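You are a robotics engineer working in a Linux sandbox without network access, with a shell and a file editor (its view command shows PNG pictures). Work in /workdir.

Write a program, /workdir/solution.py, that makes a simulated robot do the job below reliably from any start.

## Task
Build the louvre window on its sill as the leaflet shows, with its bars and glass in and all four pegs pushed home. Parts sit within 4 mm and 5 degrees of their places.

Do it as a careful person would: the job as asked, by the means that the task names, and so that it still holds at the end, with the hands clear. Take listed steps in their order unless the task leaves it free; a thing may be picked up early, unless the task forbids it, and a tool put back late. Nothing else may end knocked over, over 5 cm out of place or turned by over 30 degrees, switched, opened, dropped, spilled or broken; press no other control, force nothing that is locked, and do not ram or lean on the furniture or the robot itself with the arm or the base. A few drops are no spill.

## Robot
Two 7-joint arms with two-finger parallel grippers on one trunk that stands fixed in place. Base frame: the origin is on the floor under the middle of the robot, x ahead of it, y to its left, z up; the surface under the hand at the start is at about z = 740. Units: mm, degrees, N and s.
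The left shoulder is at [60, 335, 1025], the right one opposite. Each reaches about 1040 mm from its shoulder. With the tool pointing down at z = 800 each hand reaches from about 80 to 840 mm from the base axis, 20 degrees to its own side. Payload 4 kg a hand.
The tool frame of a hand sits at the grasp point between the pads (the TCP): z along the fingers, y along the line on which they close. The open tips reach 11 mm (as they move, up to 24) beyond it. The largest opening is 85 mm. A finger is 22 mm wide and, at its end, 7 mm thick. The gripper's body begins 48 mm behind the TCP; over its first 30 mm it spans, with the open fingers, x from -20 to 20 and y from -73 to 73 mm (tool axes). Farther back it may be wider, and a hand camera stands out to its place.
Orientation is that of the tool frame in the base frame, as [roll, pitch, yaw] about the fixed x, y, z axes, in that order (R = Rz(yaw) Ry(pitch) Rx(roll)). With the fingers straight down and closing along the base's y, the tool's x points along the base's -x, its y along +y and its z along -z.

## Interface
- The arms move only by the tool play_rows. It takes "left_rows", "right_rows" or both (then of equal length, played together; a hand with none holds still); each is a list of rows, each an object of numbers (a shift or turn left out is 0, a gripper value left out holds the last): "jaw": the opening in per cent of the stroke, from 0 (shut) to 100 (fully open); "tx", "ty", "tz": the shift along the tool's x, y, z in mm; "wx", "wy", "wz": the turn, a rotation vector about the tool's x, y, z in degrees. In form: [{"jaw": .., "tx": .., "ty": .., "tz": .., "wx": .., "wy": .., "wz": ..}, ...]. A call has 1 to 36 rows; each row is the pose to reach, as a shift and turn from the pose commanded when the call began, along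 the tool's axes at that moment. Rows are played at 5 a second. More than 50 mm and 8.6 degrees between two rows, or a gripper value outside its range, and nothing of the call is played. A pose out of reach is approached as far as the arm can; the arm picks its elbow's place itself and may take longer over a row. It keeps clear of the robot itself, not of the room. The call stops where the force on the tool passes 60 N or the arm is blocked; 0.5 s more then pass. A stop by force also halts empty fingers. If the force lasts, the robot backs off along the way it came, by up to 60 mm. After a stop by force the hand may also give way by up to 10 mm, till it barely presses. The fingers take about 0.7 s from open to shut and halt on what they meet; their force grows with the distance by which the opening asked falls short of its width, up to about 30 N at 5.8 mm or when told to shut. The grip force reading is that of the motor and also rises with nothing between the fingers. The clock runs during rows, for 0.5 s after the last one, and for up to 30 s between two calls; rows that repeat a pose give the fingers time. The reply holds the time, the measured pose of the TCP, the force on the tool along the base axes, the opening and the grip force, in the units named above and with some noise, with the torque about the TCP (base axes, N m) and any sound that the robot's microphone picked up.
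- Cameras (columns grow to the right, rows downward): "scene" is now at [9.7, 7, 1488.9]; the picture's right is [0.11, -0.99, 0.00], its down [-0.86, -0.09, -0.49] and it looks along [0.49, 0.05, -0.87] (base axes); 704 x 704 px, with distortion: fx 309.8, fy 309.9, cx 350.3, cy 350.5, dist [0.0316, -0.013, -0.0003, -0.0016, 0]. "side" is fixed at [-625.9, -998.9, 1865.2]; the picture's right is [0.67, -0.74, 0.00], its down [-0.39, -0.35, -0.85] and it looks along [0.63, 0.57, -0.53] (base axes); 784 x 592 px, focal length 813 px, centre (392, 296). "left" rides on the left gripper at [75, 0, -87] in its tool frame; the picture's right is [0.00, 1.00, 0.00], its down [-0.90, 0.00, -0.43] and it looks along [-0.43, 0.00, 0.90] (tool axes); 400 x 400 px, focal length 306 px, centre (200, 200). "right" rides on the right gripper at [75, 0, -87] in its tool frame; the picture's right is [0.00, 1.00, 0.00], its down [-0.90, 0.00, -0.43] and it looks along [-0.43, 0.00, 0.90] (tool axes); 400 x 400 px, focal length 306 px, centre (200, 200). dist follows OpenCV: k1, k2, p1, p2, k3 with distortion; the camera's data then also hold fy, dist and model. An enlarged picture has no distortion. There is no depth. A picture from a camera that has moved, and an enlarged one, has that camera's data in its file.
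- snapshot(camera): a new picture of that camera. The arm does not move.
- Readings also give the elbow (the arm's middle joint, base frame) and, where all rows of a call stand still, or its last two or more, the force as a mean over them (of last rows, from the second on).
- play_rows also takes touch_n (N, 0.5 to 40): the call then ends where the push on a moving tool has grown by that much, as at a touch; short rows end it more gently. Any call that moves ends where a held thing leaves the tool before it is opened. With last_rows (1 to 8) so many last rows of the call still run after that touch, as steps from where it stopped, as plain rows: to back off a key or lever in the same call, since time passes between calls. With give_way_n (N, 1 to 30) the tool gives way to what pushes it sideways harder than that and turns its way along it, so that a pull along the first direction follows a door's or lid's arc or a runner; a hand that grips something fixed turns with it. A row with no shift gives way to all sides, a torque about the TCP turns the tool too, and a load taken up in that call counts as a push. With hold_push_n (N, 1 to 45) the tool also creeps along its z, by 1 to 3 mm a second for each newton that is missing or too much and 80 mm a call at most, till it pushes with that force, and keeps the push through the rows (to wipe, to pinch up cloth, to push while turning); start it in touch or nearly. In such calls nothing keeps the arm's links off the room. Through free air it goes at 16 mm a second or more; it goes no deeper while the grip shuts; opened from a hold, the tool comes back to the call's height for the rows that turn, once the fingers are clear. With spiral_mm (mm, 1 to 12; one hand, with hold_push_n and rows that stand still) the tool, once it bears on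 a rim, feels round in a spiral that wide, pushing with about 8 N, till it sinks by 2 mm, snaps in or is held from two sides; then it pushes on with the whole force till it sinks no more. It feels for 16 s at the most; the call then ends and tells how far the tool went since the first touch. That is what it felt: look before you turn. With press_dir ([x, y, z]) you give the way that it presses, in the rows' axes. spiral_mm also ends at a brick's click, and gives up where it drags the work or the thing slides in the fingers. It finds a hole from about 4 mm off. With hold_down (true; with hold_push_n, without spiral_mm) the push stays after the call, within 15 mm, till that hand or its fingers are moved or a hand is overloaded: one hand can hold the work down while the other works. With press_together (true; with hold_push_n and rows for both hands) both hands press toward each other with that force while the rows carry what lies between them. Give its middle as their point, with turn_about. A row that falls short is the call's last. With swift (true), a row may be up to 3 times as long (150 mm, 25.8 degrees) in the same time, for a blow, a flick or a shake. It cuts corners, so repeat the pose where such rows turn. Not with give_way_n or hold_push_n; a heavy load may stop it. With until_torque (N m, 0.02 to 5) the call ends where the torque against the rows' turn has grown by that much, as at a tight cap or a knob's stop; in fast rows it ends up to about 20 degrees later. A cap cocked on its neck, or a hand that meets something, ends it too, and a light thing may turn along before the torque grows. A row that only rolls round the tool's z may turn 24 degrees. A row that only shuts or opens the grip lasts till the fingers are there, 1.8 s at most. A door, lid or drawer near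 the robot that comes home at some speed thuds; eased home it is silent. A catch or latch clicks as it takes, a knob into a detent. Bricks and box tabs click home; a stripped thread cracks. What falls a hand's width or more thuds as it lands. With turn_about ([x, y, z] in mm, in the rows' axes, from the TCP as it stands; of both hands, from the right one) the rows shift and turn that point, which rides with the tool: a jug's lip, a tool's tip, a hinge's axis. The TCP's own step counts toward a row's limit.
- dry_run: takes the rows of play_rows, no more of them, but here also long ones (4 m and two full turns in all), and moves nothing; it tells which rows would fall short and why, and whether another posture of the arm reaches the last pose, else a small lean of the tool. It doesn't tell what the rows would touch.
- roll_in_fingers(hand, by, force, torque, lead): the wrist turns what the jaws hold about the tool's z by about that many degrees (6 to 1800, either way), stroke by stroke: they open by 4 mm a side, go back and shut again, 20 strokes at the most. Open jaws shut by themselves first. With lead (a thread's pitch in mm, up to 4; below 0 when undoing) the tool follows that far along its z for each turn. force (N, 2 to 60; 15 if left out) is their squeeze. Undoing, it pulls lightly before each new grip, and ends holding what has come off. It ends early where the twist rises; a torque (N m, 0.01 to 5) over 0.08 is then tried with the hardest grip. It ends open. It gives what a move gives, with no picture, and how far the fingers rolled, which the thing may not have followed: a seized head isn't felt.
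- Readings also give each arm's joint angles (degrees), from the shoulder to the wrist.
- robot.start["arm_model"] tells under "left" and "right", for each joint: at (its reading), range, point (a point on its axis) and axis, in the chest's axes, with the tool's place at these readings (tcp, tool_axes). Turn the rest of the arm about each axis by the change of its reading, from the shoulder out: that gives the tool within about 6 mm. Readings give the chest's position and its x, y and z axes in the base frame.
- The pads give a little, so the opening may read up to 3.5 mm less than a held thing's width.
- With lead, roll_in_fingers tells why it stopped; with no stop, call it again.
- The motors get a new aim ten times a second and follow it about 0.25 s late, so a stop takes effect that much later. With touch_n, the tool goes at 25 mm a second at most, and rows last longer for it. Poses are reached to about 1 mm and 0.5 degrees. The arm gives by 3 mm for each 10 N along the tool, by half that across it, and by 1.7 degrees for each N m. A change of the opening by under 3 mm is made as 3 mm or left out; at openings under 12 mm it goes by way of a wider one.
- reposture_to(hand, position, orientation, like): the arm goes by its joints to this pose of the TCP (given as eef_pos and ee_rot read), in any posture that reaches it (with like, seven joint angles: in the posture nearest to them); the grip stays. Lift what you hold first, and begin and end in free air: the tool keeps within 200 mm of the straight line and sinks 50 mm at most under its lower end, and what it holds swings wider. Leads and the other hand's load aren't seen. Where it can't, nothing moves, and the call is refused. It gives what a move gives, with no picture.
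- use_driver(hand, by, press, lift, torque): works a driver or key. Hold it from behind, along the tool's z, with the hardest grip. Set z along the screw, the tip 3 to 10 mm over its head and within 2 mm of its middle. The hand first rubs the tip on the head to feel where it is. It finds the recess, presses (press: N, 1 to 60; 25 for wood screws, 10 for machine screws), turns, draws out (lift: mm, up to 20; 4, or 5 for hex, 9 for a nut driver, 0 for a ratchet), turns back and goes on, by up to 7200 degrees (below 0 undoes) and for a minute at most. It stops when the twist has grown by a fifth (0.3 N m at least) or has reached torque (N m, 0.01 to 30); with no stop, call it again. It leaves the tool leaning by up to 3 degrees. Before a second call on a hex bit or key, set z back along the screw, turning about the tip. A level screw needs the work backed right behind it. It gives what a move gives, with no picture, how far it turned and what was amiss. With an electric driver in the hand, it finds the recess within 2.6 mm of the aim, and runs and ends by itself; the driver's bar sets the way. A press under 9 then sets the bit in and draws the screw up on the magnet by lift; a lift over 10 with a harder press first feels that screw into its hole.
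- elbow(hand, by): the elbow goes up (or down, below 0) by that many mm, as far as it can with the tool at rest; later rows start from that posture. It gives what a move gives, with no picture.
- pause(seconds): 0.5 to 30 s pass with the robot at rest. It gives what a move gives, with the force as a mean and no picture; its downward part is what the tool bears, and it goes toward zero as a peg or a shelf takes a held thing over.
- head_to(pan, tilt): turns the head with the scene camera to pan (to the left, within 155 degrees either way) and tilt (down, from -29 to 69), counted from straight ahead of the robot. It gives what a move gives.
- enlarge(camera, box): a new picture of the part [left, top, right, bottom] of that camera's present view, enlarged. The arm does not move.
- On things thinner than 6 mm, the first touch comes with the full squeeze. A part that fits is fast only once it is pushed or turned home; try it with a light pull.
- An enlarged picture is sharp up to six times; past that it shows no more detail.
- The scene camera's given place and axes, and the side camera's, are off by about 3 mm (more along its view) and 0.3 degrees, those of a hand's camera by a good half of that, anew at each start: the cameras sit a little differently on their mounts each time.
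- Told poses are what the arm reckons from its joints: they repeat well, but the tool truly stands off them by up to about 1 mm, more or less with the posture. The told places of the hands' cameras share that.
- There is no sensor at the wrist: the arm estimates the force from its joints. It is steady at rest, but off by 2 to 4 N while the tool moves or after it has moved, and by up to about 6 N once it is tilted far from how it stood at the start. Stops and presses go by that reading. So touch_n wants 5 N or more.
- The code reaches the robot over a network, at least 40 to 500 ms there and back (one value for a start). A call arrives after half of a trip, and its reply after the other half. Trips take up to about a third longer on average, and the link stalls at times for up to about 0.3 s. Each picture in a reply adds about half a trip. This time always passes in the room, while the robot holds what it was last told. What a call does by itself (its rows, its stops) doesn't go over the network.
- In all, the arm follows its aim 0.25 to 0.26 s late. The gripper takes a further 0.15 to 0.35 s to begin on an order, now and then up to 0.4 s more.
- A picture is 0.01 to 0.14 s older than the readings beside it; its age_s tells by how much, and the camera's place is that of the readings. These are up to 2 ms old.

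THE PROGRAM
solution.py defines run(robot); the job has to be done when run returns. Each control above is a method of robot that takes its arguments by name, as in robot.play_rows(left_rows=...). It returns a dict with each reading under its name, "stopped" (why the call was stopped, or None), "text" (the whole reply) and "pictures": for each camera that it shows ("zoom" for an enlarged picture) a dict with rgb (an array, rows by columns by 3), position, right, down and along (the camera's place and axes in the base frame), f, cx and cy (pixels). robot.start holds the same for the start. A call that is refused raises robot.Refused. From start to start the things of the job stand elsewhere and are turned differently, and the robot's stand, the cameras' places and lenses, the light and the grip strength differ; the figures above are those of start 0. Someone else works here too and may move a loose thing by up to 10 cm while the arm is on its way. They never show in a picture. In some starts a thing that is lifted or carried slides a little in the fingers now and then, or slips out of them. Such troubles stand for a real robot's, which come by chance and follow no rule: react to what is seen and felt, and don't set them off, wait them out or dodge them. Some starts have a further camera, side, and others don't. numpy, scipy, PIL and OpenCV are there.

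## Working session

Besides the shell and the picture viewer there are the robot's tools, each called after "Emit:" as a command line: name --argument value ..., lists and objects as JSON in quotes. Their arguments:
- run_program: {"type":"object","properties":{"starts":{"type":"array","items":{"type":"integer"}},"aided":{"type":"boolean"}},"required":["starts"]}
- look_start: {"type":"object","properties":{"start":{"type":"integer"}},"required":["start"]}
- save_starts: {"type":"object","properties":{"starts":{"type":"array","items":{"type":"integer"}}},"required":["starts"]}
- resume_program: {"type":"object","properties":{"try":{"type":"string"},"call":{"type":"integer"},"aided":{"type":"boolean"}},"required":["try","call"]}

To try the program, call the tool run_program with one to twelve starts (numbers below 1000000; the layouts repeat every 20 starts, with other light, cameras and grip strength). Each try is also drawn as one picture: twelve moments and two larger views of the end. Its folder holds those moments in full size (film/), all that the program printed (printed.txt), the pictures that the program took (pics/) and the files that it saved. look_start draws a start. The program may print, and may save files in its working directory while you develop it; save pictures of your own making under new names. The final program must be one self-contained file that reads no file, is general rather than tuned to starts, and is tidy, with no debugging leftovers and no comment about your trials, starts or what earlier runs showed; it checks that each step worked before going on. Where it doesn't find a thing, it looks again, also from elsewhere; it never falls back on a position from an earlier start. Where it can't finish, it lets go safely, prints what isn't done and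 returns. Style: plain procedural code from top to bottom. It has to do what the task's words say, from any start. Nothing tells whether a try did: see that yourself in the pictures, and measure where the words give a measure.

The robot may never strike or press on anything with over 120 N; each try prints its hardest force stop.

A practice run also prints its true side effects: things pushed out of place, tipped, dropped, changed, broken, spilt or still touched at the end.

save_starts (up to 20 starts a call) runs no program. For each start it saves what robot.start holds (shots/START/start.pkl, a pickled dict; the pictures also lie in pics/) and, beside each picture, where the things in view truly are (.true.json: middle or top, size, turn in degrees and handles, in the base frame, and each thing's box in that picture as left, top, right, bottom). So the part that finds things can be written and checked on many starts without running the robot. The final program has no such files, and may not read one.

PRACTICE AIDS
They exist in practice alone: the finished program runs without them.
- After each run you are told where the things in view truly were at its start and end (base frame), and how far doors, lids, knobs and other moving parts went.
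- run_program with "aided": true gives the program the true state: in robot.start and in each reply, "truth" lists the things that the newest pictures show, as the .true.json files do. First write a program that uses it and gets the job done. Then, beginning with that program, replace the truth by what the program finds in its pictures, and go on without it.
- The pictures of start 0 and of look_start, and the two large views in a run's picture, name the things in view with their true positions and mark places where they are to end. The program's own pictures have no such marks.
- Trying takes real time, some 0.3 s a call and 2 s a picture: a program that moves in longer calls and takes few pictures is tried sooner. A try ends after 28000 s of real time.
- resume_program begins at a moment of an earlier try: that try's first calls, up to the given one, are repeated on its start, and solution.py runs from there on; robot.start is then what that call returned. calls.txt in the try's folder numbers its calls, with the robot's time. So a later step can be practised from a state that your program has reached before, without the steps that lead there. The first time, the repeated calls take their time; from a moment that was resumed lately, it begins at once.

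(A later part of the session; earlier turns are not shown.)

```bash
cd /workdir && cat dev/60_steps.py; cat dev/90_run.py; cat dev/t12.py; cat dev/t11.py; cat dev/dbg.py; cat build.sh lg.sh
```

```text
# ---------------------------------------------------------------- the steps

def bar_seat(bar):
    """A bar's place on the sill, turned so that the right hand reaches it at ease."""
    seat = shift(BAR_X, bar["hole"] * BAR_PITCH, -BAR_DEPTH)
    heading = np.degrees(np.arctan2(*(apply(job["sill"]["pose"], seat[:3, 3]) - SHOULDER["right"])[1::-1]))
    return seat @ turn("z", (heading - yaw_of(job["sill"]["pose"])) / 2 - 10)


def steady_bar(hand):
    """Eases the grip, and lets the bar come to rest between the fingers."""
    call("play_rows", **{hand + "_rows": [{"jaw": 13.5 / 0.85}] * 8})


def set_bar(bar):
    hand, sill = "right", job["sill"]
    pick(hand, bar, shift(z=BAR_LENGTH - 12) @ pointing(22), 30, 10)
    move(hand, raised(tool_pose(hand), 65), stride=15.0)
    seat = bar_seat(bar)
    move(hand, tool_for(hand, sill["pose"] @ raised(seat, BAR_DEPTH + 25)))
    insert(hand, [sill], seat, (0, 0, BAR_DEPTH), (0, 0, 0), 9)
    steady_bar(hand)
    let_go(hand, 30, 45)
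    inspect(bar, [seat], BAR_PLAY)
    return True


def stand_bars():
    """Stands the bars upright, for they can lean in their holes by more than those of the head rail take up."""
    hand, sill = "right", job["sill"]
    for _ in range(7):
        views, leans = view_window(), []
        for bar in job["bars"]:
            locate(views, bar, [bar_seat(bar)], BAR_PLAY)
            top = sill["pose"] @ bar_seat(bar) @ shift(z=BAR_LENGTH)
            leans.append((top, apply(bar["pose"], (0, 0, BAR_LENGTH)) - top[:3, 3]))
        note("LEANS", *[fmt(lean[:2]) for _, lean in leans])  #D
        leans = [(top, lean) for top, lean in leans if norm(lean[:2]) > 2.5]
        if not leans:
            return
        for top, lean in leans:
            upright = top @ shift(-5, 0, 4) @ pointing(22)
            travel(hand, backed(shift(*lean) @ upright, 30), 24, height=1045)
            settle(hand, shift(*lean) @ upright)
            set_jaws(hand, 0)
            settle(hand, raised(upright, -0.5))
            steady_bar(hand)
            set_jaws(hand, 24)
            move(hand, backed(tool_pose(hand), 30), stride=15.0)


def set_jamb(jamb, side):
    hand, sill = "left", job["sill"]
    pick(hand, jamb, shift(z=JAMB_HEIGHT + 7) @ pointing(15), 55, 28)
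    move(hand, raised(tool_pose(hand), 60), stride=15.0)
    x, y, z = apply(inverse(sill["pose"]), jamb["pose"][:3, 3])
    way = [(min(x, -125), y), (-125, side * JAMB_Y), (FRAME_X, side * JAMB_Y)]
    move(hand, *[tool_for(hand, sill["pose"] @ shift(x, y, TENON + 25)) for x, y in way], stride=25.0)
    seat = shift(FRAME_X, side * JAMB_Y)
    insert(hand, [sill], seat, (0, 0, TENON), (0, 0, -TENON), 12)
    let_go(hand, 55)
    return inspect(jamb, [seat], (1, 1, 12, 1, 1, 1))[2] < 2


def pick_rail():
    rail = job["rail"]
    if abs(rail["pose"][2, 3] - TABLE - 32) > 1:
        relocate(rail, raised(level(rail["pose"]), TABLE + 32 - rail["pose"][2, 3]))
        find(rail)
    pick("left", job["rail"], shift(z=-6) @ turn("x", -12) @ pointing(0, 90), 85, 58, hover=150)


def clear_rail():
    """Lays the head rail far enough from the sill for the pegs to go in."""
    hand, rail, sill = "left", job["rail"], job["sill"]
    for _ in range(3):
        find(rail)
        if apply(inverse(sill["pose"]), corners(rail))[:, 0].max() < -62 - PEG_ROOM:
            return
        pick_rail()
        aside = apply(inverse(sill["pose"]), rail["pose"][:3, 3])[1]
        place = tool_for(hand, sill["pose"] @ shift(-62 - PEG_ROOM - 33, aside, -8))
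        move(hand, raised(tool_pose(hand), 12), raised(place, 12), stride=15.0)
        feel(hand, raised(place, -4), 8)
        let_go(hand, 85)
    raise Trouble("the head rail lies in the way of the pegs")


def peg_grip(roll=0):
    return turn("x", roll) @ shift(-19, 0, 12) @ pointing(14)


def gap_to_rack(points):
    pose, half = solids_of(job["rack"])[0]
    return (np.abs(apply(inverse(pose), points)) - half)[:, :2].max(1).min()


def next_peg(hand):
    """An end peg of the block, and how far the arm needs its grip rolled away from the other pegs."""
    pegs = contents(job["block"])

    def cost(choice):
        peg, roll = choice
        fingers = apply(peg["pose"] @ peg_grip(roll), [(x, y, z) for x in (-11, 11) for y in (-21, 21) for z in (-5, 24)])
        drawn = peg["pose"] @ shift(-PEG_SHAFT - 6) @ peg_grip(roll)
        return strain(hand, drawn) + 20 * max(-gap_to_rack(fingers), 0)
    return min([(pegs[0 if roll >= 0 else -1], roll) for roll in ROLLS], key=cost)


def room_for_pegs(pegs):
    """The least shift of the peg block that lets the fingers draw each peg out past the bar rack."""
    sweep = [(x, y, 0) for x in range(-88, 1, 4) for y in (-21, 0, 21)]
    points = np.vstack([corners(job["block"])] + [apply(peg["pose"], sweep) for peg in pegs])
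    steps = sorted(((x, y, 0) for x in range(-44, 45, 2) for y in range(-44, 1, 2)), key=np.linalg.norm)
    return next((step for step in steps if gap_to_rack(points + step) > 1), (0, 0, 0))


def fetch_peg(hand):
    block = job["block"]
    peg, roll = next_peg(hand)
    pick(hand, peg, peg_grip(roll), 22, 15, hover=100)
    aside = shift(*room_for_pegs([peg] + contents(block)))
    note("aside", fmt(aside[:3, 3]), "roll", roll)  #D
    relocate(block, aside @ block["pose"])
    move(hand, aside @ tool_pose(hand), tool_for(hand, aside @ peg["pose"] @ shift(-PEG_SHAFT - 6)), stride=6.0)
    peg["pose"] = peg["pose"] @ turn("x", roll)
    job[hand]["source"] = tool_pose(hand)
    return peg


def rolled(hand, axis, tool):
    """The turn about a peg's axis that lets the arm reach a tool pose, which is given in the peg's frame."""
    return turn("x", min(ROLLS, key=lambda roll: strain(hand, axis @ turn("x", roll) @ tool)))


def back_beam(seat, depth):
    """Sets the shut left fingers against the back of a beam, which is depth mm thick, in line with a peg's seat."""
    tool = shift(depth + 11.5, 0, -3) @ pointing(0, 90) @ shift(z=-24)
    goal = seat @ rolled("left", seat, tool) @ tool
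    travel("left", shift(*7 * seat[:3, 0]) @ goal, opening=0)
    feel("left", goal, 6, stride=1.0)
    note("backed", fmt(apply(inverse(seat) @ tool_pose("left"), (0, 0, 24)) - (depth, 0, 0)), fmt(job["last"]["left_force"]), job["last"]["left_joint angles"], job["last"]["left_elbow"])  #D


def push_peg(peg, seat):
    """Pushes a peg home with the tips of the shut right fingers, and takes both hands off."""
    way, proud = seat[:3, 0], -between(seat, peg["pose"])[0]
    tool = shift(-proud - PEG_HEAD - 9, 0, -4) @ pointing(20) @ shift(11, 0, -24)
    ready = seat @ rolled("right", seat, tool) @ tool
    if norm(between(ready, tool_pose("right"))[:3]) > 50:
        travel("right", backed(ready, 40), opening=24)
    settle("right", ready)
    if set_jaws("right", 0) < 2:
        press(way, proud + 12)
    else:
        set_jaws("right", 24)
    for hand, sign in zip(HANDS, (1, -1)):
        move(hand, shift(*8 * sign * way) @ tool_pose(hand), stride=5.0)


def set_peg(beam, side):
    hand, sill = "right", job["sill"]
    if beam is sill:
        clear_rail()
    peg = fetch_peg(hand)
    depth, z = (124, -15) if beam is sill else (58, -16)
    seat = shift(-depth / 2, side * JAMB_Y, z)
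    start = seat @ rolled(hand, beam["pose"] @ seat @ shift(-PEG_SHAFT - 20), peg_grip()) @ shift(30 - PEG_SHAFT)
    travel(hand, tool_for(hand, beam["pose"] @ start @ shift(-50)))
    back_beam(beam["pose"] @ seat, depth)
    insert(hand, [beam], start, (-30, 0, 0), (PEG_SHAFT, 0, 0), 8, gap=20.0, short=25.5)
    peg["holder"] = sill
    set_jaws(hand, 24)
    for attempt in range(3):
        if attempt:
            back_beam(beam["pose"] @ seat, depth)
        push_peg(peg, beam["pose"] @ seat)
        if inspect(peg, [inverse(sill["pose"]) @ beam["pose"] @ seat @ shift(-out) for out in range(0, 50, 7)], (4, 1, 1, 0, 0, 0))[0] > -2:
            return True
    return False


def set_blade(blade, index):
    hand, sill = "left", job["sill"]
    pick(hand, blade, shift(z=64) @ pointing(0, 90), 24, 5, hover=170)
    move(hand, raised(tool_pose(hand), 90), stride=15.0)
    seat = shift(FRAME_X) @ clip_frame(index)
    travel(hand, tool_for(hand, sill["pose"] @ seat @ shift(z=125)), height=1110)
    insert(hand, [sill, *job["jambs"]], seat, (0, 0, CLIP_DEPTH + 8), (0, 0, 0), 8, gap=20.0)
    let_go(hand, 16, 70)
    return abs(inspect(blade, [seat], (4, 3, 0, 0, 2, 1))[0]) < 3


def set_rail():
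    hand, sill, rail = "left", job["sill"], job["rail"]
    stand_bars()
    pick_rail()
    move(hand, raised(tool_pose(hand), 30), stride=15.0)
    seat = shift(FRAME_X, 0, JAMB_HEIGHT + 32)
    travel(hand, tool_for(hand, sill["pose"] @ raised(seat, TENON + 25)), height=1100)
    insert(hand, [sill, *job["jambs"]], seat, (0, 0, TENON), (0, 0, -32), 8, circles=(3, 5), short=4.0)
    let_go(hand, 85, 40)
    return inspect(rail, [seat], (5, 3, 16, 2, 1, 1))[2] < 2


def plan():
    """The leaflet's steps: what each is called, the function that does it, and its arguments."""
    steps = [("bar %d" % (i + 1), set_bar, bar) for i, bar in enumerate(job["bars"])]
    steps += [("left jamb", set_jamb, job["jambs"][0], 1), ("right jamb", set_jamb, job["jambs"][1], -1)]
    steps += [("left sill peg", set_peg, job["sill"], 1), ("right sill peg", set_peg, job["sill"], -1)]
    steps += [("glass blade %d" % (i + 1), set_blade, blade, i) for i, blade in enumerate(job["blades"])]
    steps += [("head rail", set_rail)]
    return steps + [("left head peg", set_peg, job["rail"], 1), ("right head peg", set_peg, job["rail"], -1)]


def run(robot):
    job.clear()
    job.update(robot=robot, last=dict(robot.start), parts=[])
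    dev_start(robot)  #D
    set_up_cameras()
    try:
        survey()
        for name, step, *arguments in plan():
            dev_save(name)  #D
            if name == "left sill peg":
                clear_rail()
            if not step(*arguments):
                raise Trouble("the %s is not home" % name)
        print("The window is built.")
    except Trouble as trouble:
        note("TROUBLE", trouble)  #D
        print("Not done:", trouble)
        dev_trouble()  #D
def do_steps(steps):
    for name, step, *arguments in steps:
        dev_save(name)
        for attempt in range(3):
            try:
                if not step(*arguments):
                    note("NOT HOME", name); print("not home", name)
                break
            except Astray as trouble:
                note("ASTRAY", name, trouble); print("astray", name, trouble)
                dev_save("astray%d" % DBG["calls"])
                for h in HANDS:
                    if not contents(job[h]): move(h, raised(tool_pose(h), 0))
                park()
                draw([look("scene", [(330,-480,740),(700,560,900)])], [])
                if name != "head rail":
                    for p in job["parts"][:]:
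                        if p["holder"] is None and p["name"] in ("bar", "peg", "glass blade"): p["pose"] = shift(z=-2000)
                    if "jamb" in name: raise
                    break
def run(robot):
    job.clear(); job.update(robot=robot,last=dict(robot.start),parts=[]); dev_start(robot)
    set_up_cameras()
    try:
        survey()
        do_steps(plan())
        park()
        print("The window is built.")
    except Trouble as trouble:
        note("TROUBLE", trouble); print("Not done:", trouble); dev_trouble()
def run(robot):
    job.clear(); job.update(robot=robot,last=dict(robot.start),parts=[]); dev_start(robot); DBG['side']=1
    dev_load('/workdir/runs/014_start22/job_left_sill_peg.pkl'); sill=job['sill']
    sill['model']=beam_model(124, 370, 40, FRAME_X, (18.8, 28.8), 5.25, -15)
    try:
        for name, step, *arguments in plan()[7:]:
            dev_save(name)
            if name == "left sill peg":
                clear_rail()
            if not step(*arguments):
                raise Trouble("the %s is not home" % name)
        print("The window is built.")
    except Trouble as trouble:
        note("TROUBLE", trouble); print("Not done:", trouble); dev_trouble()


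# ================================================================ development only
import pickle, time
DBG={'n':0,'calls':0,'views':[]}
def fmt(a,n=1): return '['+' '.join('%.*f'%(n,x) for x in np.ravel(a))+']'
def pp(P): return fmt(P[:3,3])+fmt(Rotation.from_matrix(P[:3,:3]).as_euler('xyz',degrees=True),2)
def note(*a):
    with open('log.txt','a') as f: print('%d'%DBG['calls'],*a,file=f)
def dev_start(robot):
    DBG.update(n=0,calls=0,views=[])
    class R:
        Refused=robot.Refused; start=robot.start
        def __getattr__(s,k):
            def f(**kw):
                r=getattr(robot,k)(**kw); DBG['calls']+=1
                if k!='enlarge' and not(k=='pause' and DBG.get('reply',{}).get('stopped')): DBG['reply']=r
                if k=='enlarge': DBG['rgb']=r['pictures']['zoom']['rgb']
                if r.get('truth'): DBG['truth']=r['truth']
                if k in('play_rows','reposture_to'):
                    hs=[h for h in HANDS if h+'_rows' in kw] or HANDS
                    snd=[l for l in r['text'].splitlines() if 'sound' in l.lower() or 'heard' in l.lower()]
                    if r['stopped'] or snd or max(norm(np.array(r[h+'_force'])) for h in hs)>7 or DBG.get('loud'):
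                        note('   >',k,*[(h[0],fmt(r[h+'_eef_pos']),fmt(r[h+'_force']),r[h+'_width']) for h in hs],(r['stopped'] or '').replace('the force on the tool changed by as much as was asked','TOUCH').split('; the commanded pose')[0][:250],*snd)
                return r
            return f
    job['robot']=R()
_look=look
def look(camera, points=None, margin=15.0):
    v=_look(camera,points,margin); v['id']=DBG['calls']; v['rgb']=DBG['rgb']
    d={k:v[k] for k in('camera','told','f','centre','arms','pose','id')}; d['rgb']=cv2.imencode('.jpg',v['rgb'][...,::-1],[1,97])[1]
    d['parts']=[(p['name'],p['pose']) for p in job['parts']]; d['tool']={h:tool_pose(h) for h in HANDS}
    with open('views.pkl','ab') as f: pickle.dump(d,f)
    return v
def overlay(view,parts,size=600):
    k=size/view['rgb'].shape[0]; im=cv2.resize(np.ascontiguousarray(view['rgb'][...,::-1]),None,fx=k,fy=k,interpolation=cv2.INTER_CUBIC)
    for part in parts:
        P,way,off=match_edges(view,part,1.0)
        for u,o in zip(project(view,apply(part['pose'],P))*k-.5,off):
            cv2.circle(im,(int(u[0]*16),int(u[1]*16)),16,(0,255,0) if abs(o)<0.8 else (255,0,255),-1,cv2.LINE_AA,4)
    cv2.putText(im,str(view['id']),(5,20),0,.7,(0,255,255),2)
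    return im
def draw(views,parts):
    for v in views: cv2.imwrite('ov%04d.jpg'%v['id'],overlay(v,parts))
def dev_save(name):
    name=name.replace(' ','_'); note('==== SAVE',name,'call',DBG['calls'])
    pickle.dump({k:v for k,v in job.items() if k not in('robot','last')},open('job_%s.pkl'%name,'wb'))
def dev_load(path):
    job.update(pickle.load(open(path,'rb')))
    for h in HANDS: relocate(job[h],tool_pose(h))
def leans():
    sill=job['sill']; v=[look('scene',np.vstack([corners(p) for p in [sill]+contents(sill)]),15)]
    fit(v,[(sill,ON_TABLE)],2); out=[]
    for k,b in zip((2,1,0,-1,-2),job['bars']):
        b['pose']=sill['pose']@shift(BAR_X,k*BAR_PITCH,-BAR_DEPTH)
        search(v,b,(.5,.5,0,2.5,2.5,0)); fit(v,[(b,(.5,.5,.1,2,2,0))],1.5); out.append(fmt(apply(inverse(sill['pose'])@b['pose'],(0,0,254))[:2]-(BAR_X,k*BAR_PITCH))+'%.2f'%support(v,b))
    note('leans',*out,'sill',pp(sill['pose'])); draw(v,[sill]+contents(sill))
def dev_trouble():
    note(DBG['reply']['text'])
    dev_save('trouble')
    for c,p in(('scene',[(300,-550,740),(800,600,1000)]),('left',None),('right',None)): draw([look(c,p)],[])
#!/bin/bash
# build.sh [run-file] -> dev solution ; build.sh final -> tidy solution
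cd /workdir
if [ "$1" = final ]; then cat dev/[1-8]0_*.py dev/90_run.py | grep -v '#D$' > solution.py
else cat dev/[1-8]0_*.py dev/dbg.py ${1:-dev/90_run.py} > solution.py; fi
python -m py_compile solution.py && wc -l solution.py
#!/bin/bash
# lg.sh run [tail]: the log without routine lines
cut -c1-${3:-200} /workdir/runs/$1*/log.txt | grep -v "> play_rows ('l'.*('r'.*) $" | grep -v '^left\|^right\|^chest\|^head' | awk '/ press /{p=$0; n++; next} n{print "  (" n " presses, last:) " p; n=0} {print}' | tail -n ${2:-60}
```

View /workdir/start0/pics/000_scene.png

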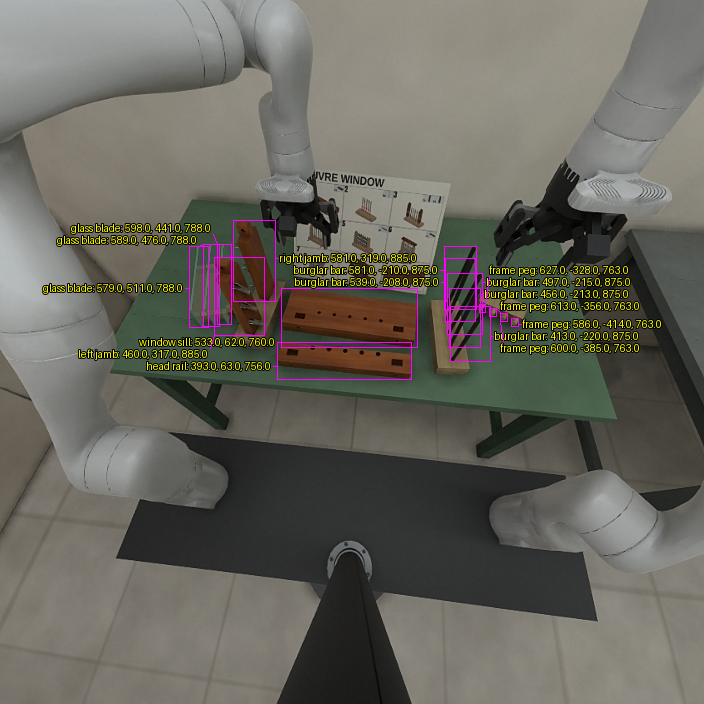

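```bash
cd /workdir && ls runs | tail -30 && ls runs/026_start46 | head -30 && cat dev/t15.py dev/t14.py && cat dev/ik.py dev/lay.py && nproc && cat shots/0/pics/000_scene.true.json | head -c 5000
```

```text
014_start24
015_start22
016_start22
017_start22
018_start22
019_start22
020_start22
021_start22
022_start22
023_start23
023_start25
023_start27
023_start28
024_start25
025_start23
026_start40
026_start41
026_start42
026_start43
026_start44
026_start45
026_start46
026_start47
026_start48
026_start49
026_start50
026_start51
027_start46
028_start46
029_start46
calls.txt
film
film.png
job_bar_1.pkl
job_bar_2.pkl
job_bar_3.pkl
job_bar_4.pkl
job_bar_5.pkl
job_glass_blade_1.pkl
job_glass_blade_2.pkl
job_glass_blade_3.pkl
job_head_rail.pkl
job_left_head_peg.pkl
job_left_jamb.pkl
job_left_sill_peg.pkl
job_right_head_peg.pkl
job_right_jamb.pkl
job_right_sill_peg.pkl
log.txt
ov0035.jpg
ov0042.jpg
ov0043.jpg
ov0052.jpg
ov0054.jpg
ov0061.jpg
ov0062.jpg
ov0070.jpg
ov0072.jpg
ov0079.jpg
ov0080.jpg
def truth(*names):
    job['robot'].snapshot(camera='scene')
    return [(t['name'][:9],t['centre'],t['yaw']) for t in DBG['truth'] if any(n in t['name'] for n in names) and t['centre'][1]>-200]
def run(robot):
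    job.clear(); job.update(robot=robot,last=dict(robot.start),parts=[]); dev_start(robot); DBG['loud']=1
    dev_load('/workdir/runs/026_start46/job_left_sill_peg.pkl')
    h='right'
    def st(tag): note(tag,truth('sill','peg','left jamb'), [(fmt(tool_pose(h)[:3,3]),job['last'][h+'_force'],job['last'][h+'_wrist_torque']) for h in HANDS])
    st('start'); note(DBG['truth'][0])
    for i in range(3):
        call('pause',seconds=1.0); st('wait'); 
    draw([look('right',tool_pose(h)[:3,3]+(30,0,-15),40)],[])
    draw([look('left')],[])
    for w in(18,21,24):
        set_jaws(h,w); st('open'); note(job['last']['text'].splitlines()[-3:]); draw([look('right',tool_pose(h)[:3,3]+(30,0,-15),40)],[])
    draw([look('left')],[])
def run(robot):
    job.clear(); job.update(robot=robot,last=dict(robot.start),parts=[]); dev_start(robot); DBG['loud']=1
    dev_load('/workdir/runs/023_start23/job_head_rail.pkl')
    h='left'; z0=tool_pose(h)[2,3]
    draw([look('left',tool_pose(h)[:3,3],150)],[])
    for i in range(8):
        play(h,tool_pose(h),[raised(tool_pose(h),-1.5)]*2)
        note('down',fmt(tool_pose(h)[2,3]-z0),job['last']['left_force'],job['last']['left_wrist_torque'],job['last']['left_ee_rot'])
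    draw([look('scene',np.vstack([corners(p) for p in contents(job['sill'])]),20)],[])
    set_jaws(h,85); move(h,raised(tool_pose(h),60),stride=15.)
    park()
    inspect(job['rail'], shift(FRAME_X, 0, JAMB_HEIGHT + 32), (5, 3, 16, 1, 1, 1))
import numpy as np, pickle, json, glob
from scipy.spatial.transform import Rotation as Rot
from scipy.optimize import least_squares
AM=pickle.load(open('/workdir/shots/0/start.pkl','rb'))['arm_model']
def rot(axis,deg): return Rot.from_rotvec(np.array(axis,float)/np.linalg.norm(axis)*np.radians(deg)).as_matrix()
DOWN=np.diag([-1.,1,-1])
def tool(yaw=0,tilt=0,spin=0): return rot([0,0,1],yaw)@rot([0,1,0],-tilt)@rot([0,0,1],spin)@DOWN
def fk(h,q):
    m=AM[h];R=np.eye(3);t=np.zeros(3);P=[];A=[]
    for a,p,q0,qi in zip(m['axis'],m['point'],m['at'],q):
        p=np.array(p);P.append(R@p+t);A.append(R@a);Q=rot(a,qi-q0);t=t+R@(p-Q@p);R=R@Q
    return R@m['tcp']+t+[0,0,1024.8],R@np.array(m['tool_axes']).T,np.array(P)+[0,0,1024.8],np.array(A)
def ik(h,p,R,psi,q0):
    s=np.array([60,335 if h=='left' else -335,1025.]);w=np.array(p)-R[:,2]*309.5;d=np.linalg.norm(w-s)
    if d>732: return None,d
    a=(w-s)/d;up=np.array([0,0,1.])-a*a[2];up/=np.linalg.norm(up);out=np.cross(up,a)*(1 if h=='left' else -1)
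    x=(421**2-314**2+d*d)/2/d;e=s+a*x+np.sqrt(421**2-x*x)*(np.cos(np.radians(psi))*up+np.sin(np.radians(psi))*out)
    def res(q):
        t,Q,P,_=fk(h,q);return np.r_[t-p,Rot.from_matrix(Q.T@R).as_rotvec()*300,(P[3]-e)*.1]
    return least_squares(res,q0,method='lm').x,d
def show(name,h,p,R,q7=140):
    s=''
    for psi in(0,25,50,75):
        best=None
        for q5 in(20,90,-40):
            q,d=ik(h,np.array(p,float),R,psi,[-20,30,-40,90,q5,70,q7])
            if q is None: break
            if q[1]>0 and q[5]>0 and abs(q[4])<180: best=q;break
        if best is not None: s+=' |'+' '.join('%4d'%v for v in best[[1,3,4,5,6]])
        else: s+=' | -'
    print('%-26s d=%d'%(name,d),s)
if __name__=='__main__':
    print('psi 0,25,50,75: j2 j4 j5 j6 j7')
    for y in(0,-20):
        show('bar near %d'%y,'right',[372,-200,990],tool(y,22));show('bar far %d'%y,'right',[669,-200,1040],tool(y,22))
    for y in(0,15,30):
        show('hole left %d'%y,'right',[590,155,1030],tool(y,22));show('hole right %d'%y,'right',[515,-40,990],tool(y,22))
    for x in(360,610):
        for y in(-28,0,30): show('peg %d %d'%(x,y),'right',[x,-400,776],tool(y,30))
    for x in(400,520):
        show('sillpeg L %d'%x,'right',[x,200,778],tool(10,30));show('sillpeg R','right',[x,-100,778],tool(10,30))
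        show('headpeg L %d'%x,'right',[x,200,1020],tool(10,30));show('headpeg R','right',[x,-100,1020],tool(10,30))
    for x in(384,654):
        for y in(-6,11): show('jamb %d %d'%(x,y),'left',[x,320,1000],tool(y,22))
    show('jamb L','left',[500,200,1000],tool(-18,22));show('jamb R','left',[576,-100,1045],tool(10,22));show('jamb R','left',[520,-90,1045],tool(-18,22))
    for y in(-21,22):
        show('glass %d'%y,'left',[530,520,825],tool(y));show('glass flip %d'%y,'left',[640,500,825],tool(y+180),-20);show('glass hi','left',[600,500,1150],tool(y+180),-20)
    for sp,q7 in((90,50),(-90,-110)):
        show('blade lo %d'%sp,'left',[460,60,850],tool(0,30,sp),q7);show('blade hi %d'%sp,'left',[440,60,1050],tool(0,30,sp),q7)
        show('rail pick %d'%sp,'left',[340,60,766],tool(0,0,sp),q7);show('rail put %d'%sp,'left',[570,40,1060],tool(0,0,sp),q7)
import json,glob
def layout(n):
    T={}
    for f in glob.glob('/workdir/shots/%d/pics/*.true.json'%n)+glob.glob('/workdir/shots/%d/*.true.json'%n):
        d=json.load(open(f)); d=d if isinstance(d,list) else d.get('things',d.get('truth'))
        for t in d: T.setdefault(t['name'],{})[tuple(t['centre'])]=t
    return {k:list(v.values()) for k,v in T.items()}
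2
{"time_s": 0.0, "things": [{"name": "window sill", "centre": [533.0, 62.0, 760.0], "size": [370.0, 124.0, 40.0], "yaw": -93.0, "tilt": 0, "foot_top_z": [740.0, 780.0], "box": [281, 288, 417, 347]}, {"name": "left jamb", "centre": [460.0, 317.0, 885.0], "size": [41.0, 60.0, 268.0], "yaw": -95.0, "tilt": 0, "foot_top_z": [751.0, 1019.0], "box": [214, 257, 264, 335]}, {"name": "right jamb", "centre": [581.0, 319.0, 885.0], "size": [41.0, 60.0, 268.0], "yaw": -95.0, "tilt": 0, "foot_top_z": [751.0, 1019.0], "box": [233, 220, 275, 301]}, {"name": "burglar bar", "centre": [413.0, -220.0, 875.0], "size": [10.0, 10.0, 254.0], "yaw": -87.0, "tilt": 1, "foot_top_z": [748.0, 1002.0], "box": [450, 306, 490, 361]}, {"name": "burglar bar", "centre": [456.0, -213.0, 875.0], "size": [10.0, 10.0, 254.0], "yaw": -87.0, "tilt": 1, "foot_top_z": [748.0, 1002.0], "box": [449, 288, 480, 347]}, {"name": "burglar bar", "centre": [497.0, -215.0, 875.0], "size": [10.0, 10.0, 254.0], "yaw": -87.0, "tilt": 1, "foot_top_z": [748.0, 1002.0], "box": [447, 273, 482, 334]}, {"name": "burglar bar", "centre": [539.0, -208.0, 875.0], "size": [10.0, 10.0, 254.0], "yaw": -87.0, "tilt": 1, "foot_top_z": [748.0, 1002.0], "box": [445, 258, 475, 321]}, {"name": "burglar bar", "centre": [581.0, -210.0, 875.0], "size": [10.0, 10.0, 254.0], "yaw": -87.0, "tilt": 1, "foot_top_z": [748.0, 1002.0], "box": [444, 246, 476, 309]}, {"name": "glass blade", "centre": [579.0, 511.0, 788.0], "size": [246.0, 5.0, 76.0], "yaw": 15.0, "tilt": 0, "foot_top_z": [750.0, 826.0], "box": [189, 246, 208, 327]}, {"name": "glass blade", "centre": [589.0, 476.0, 788.0], "size": [246.0, 5.0, 76.0], "yaw": 15.0, "tilt": 0, "foot_top_z": [750.0, 826.0], "box": [203, 244, 219, 326]}, {"name": "glass blade", "centre": [598.0, 441.0, 788.0],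 "size": [246.0, 5.0, 76.0], "yaw": 15.0, "tilt": 0, "foot_top_z": [750.0, 826.0], "box": [217, 244, 231, 324]}, {"name": "head rail", "centre": [393.0, 63.0, 756.0], "size": [350.0, 58.0, 32.0], "yaw": -90.0, "tilt": 0, "foot_top_z": [740.0, 772.0], "box": [277, 342, 411, 379]}, {"name": "frame peg", "centre": [627.0, -328.0, 763.0], "size": [15.0, 15.0, 66.0], "yaw": -115.0, "tilt": 90, "foot_top_z": [755.0, 772.0], "box": [479, 304, 485, 312]}, {"name": "frame peg", "centre": [613.0, -356.0, 763.0], "size": [15.0, 15.0, 66.0], "yaw": -115.0, "tilt": 90, "foot_top_z": [755.0, 772.0], "box": [489, 308, 496, 316]}, {"name": "frame peg", "centre": [600.0, -385.0, 763.0], "size": [15.0, 15.0, 66.0], "yaw": -115.0, "tilt": 90, "foot_top_z": [755.0, 772.0], "box": [500, 313, 507, 321]}, {"name": "frame peg", "centre": [586.0, -414.0, 763.0], "size": [15.0, 15.0, 66.0], "yaw": -115.0, "tilt": 90, "foot_top_z": [755.0, 772.0], "box": [511, 318, 518, 326]}]}
```

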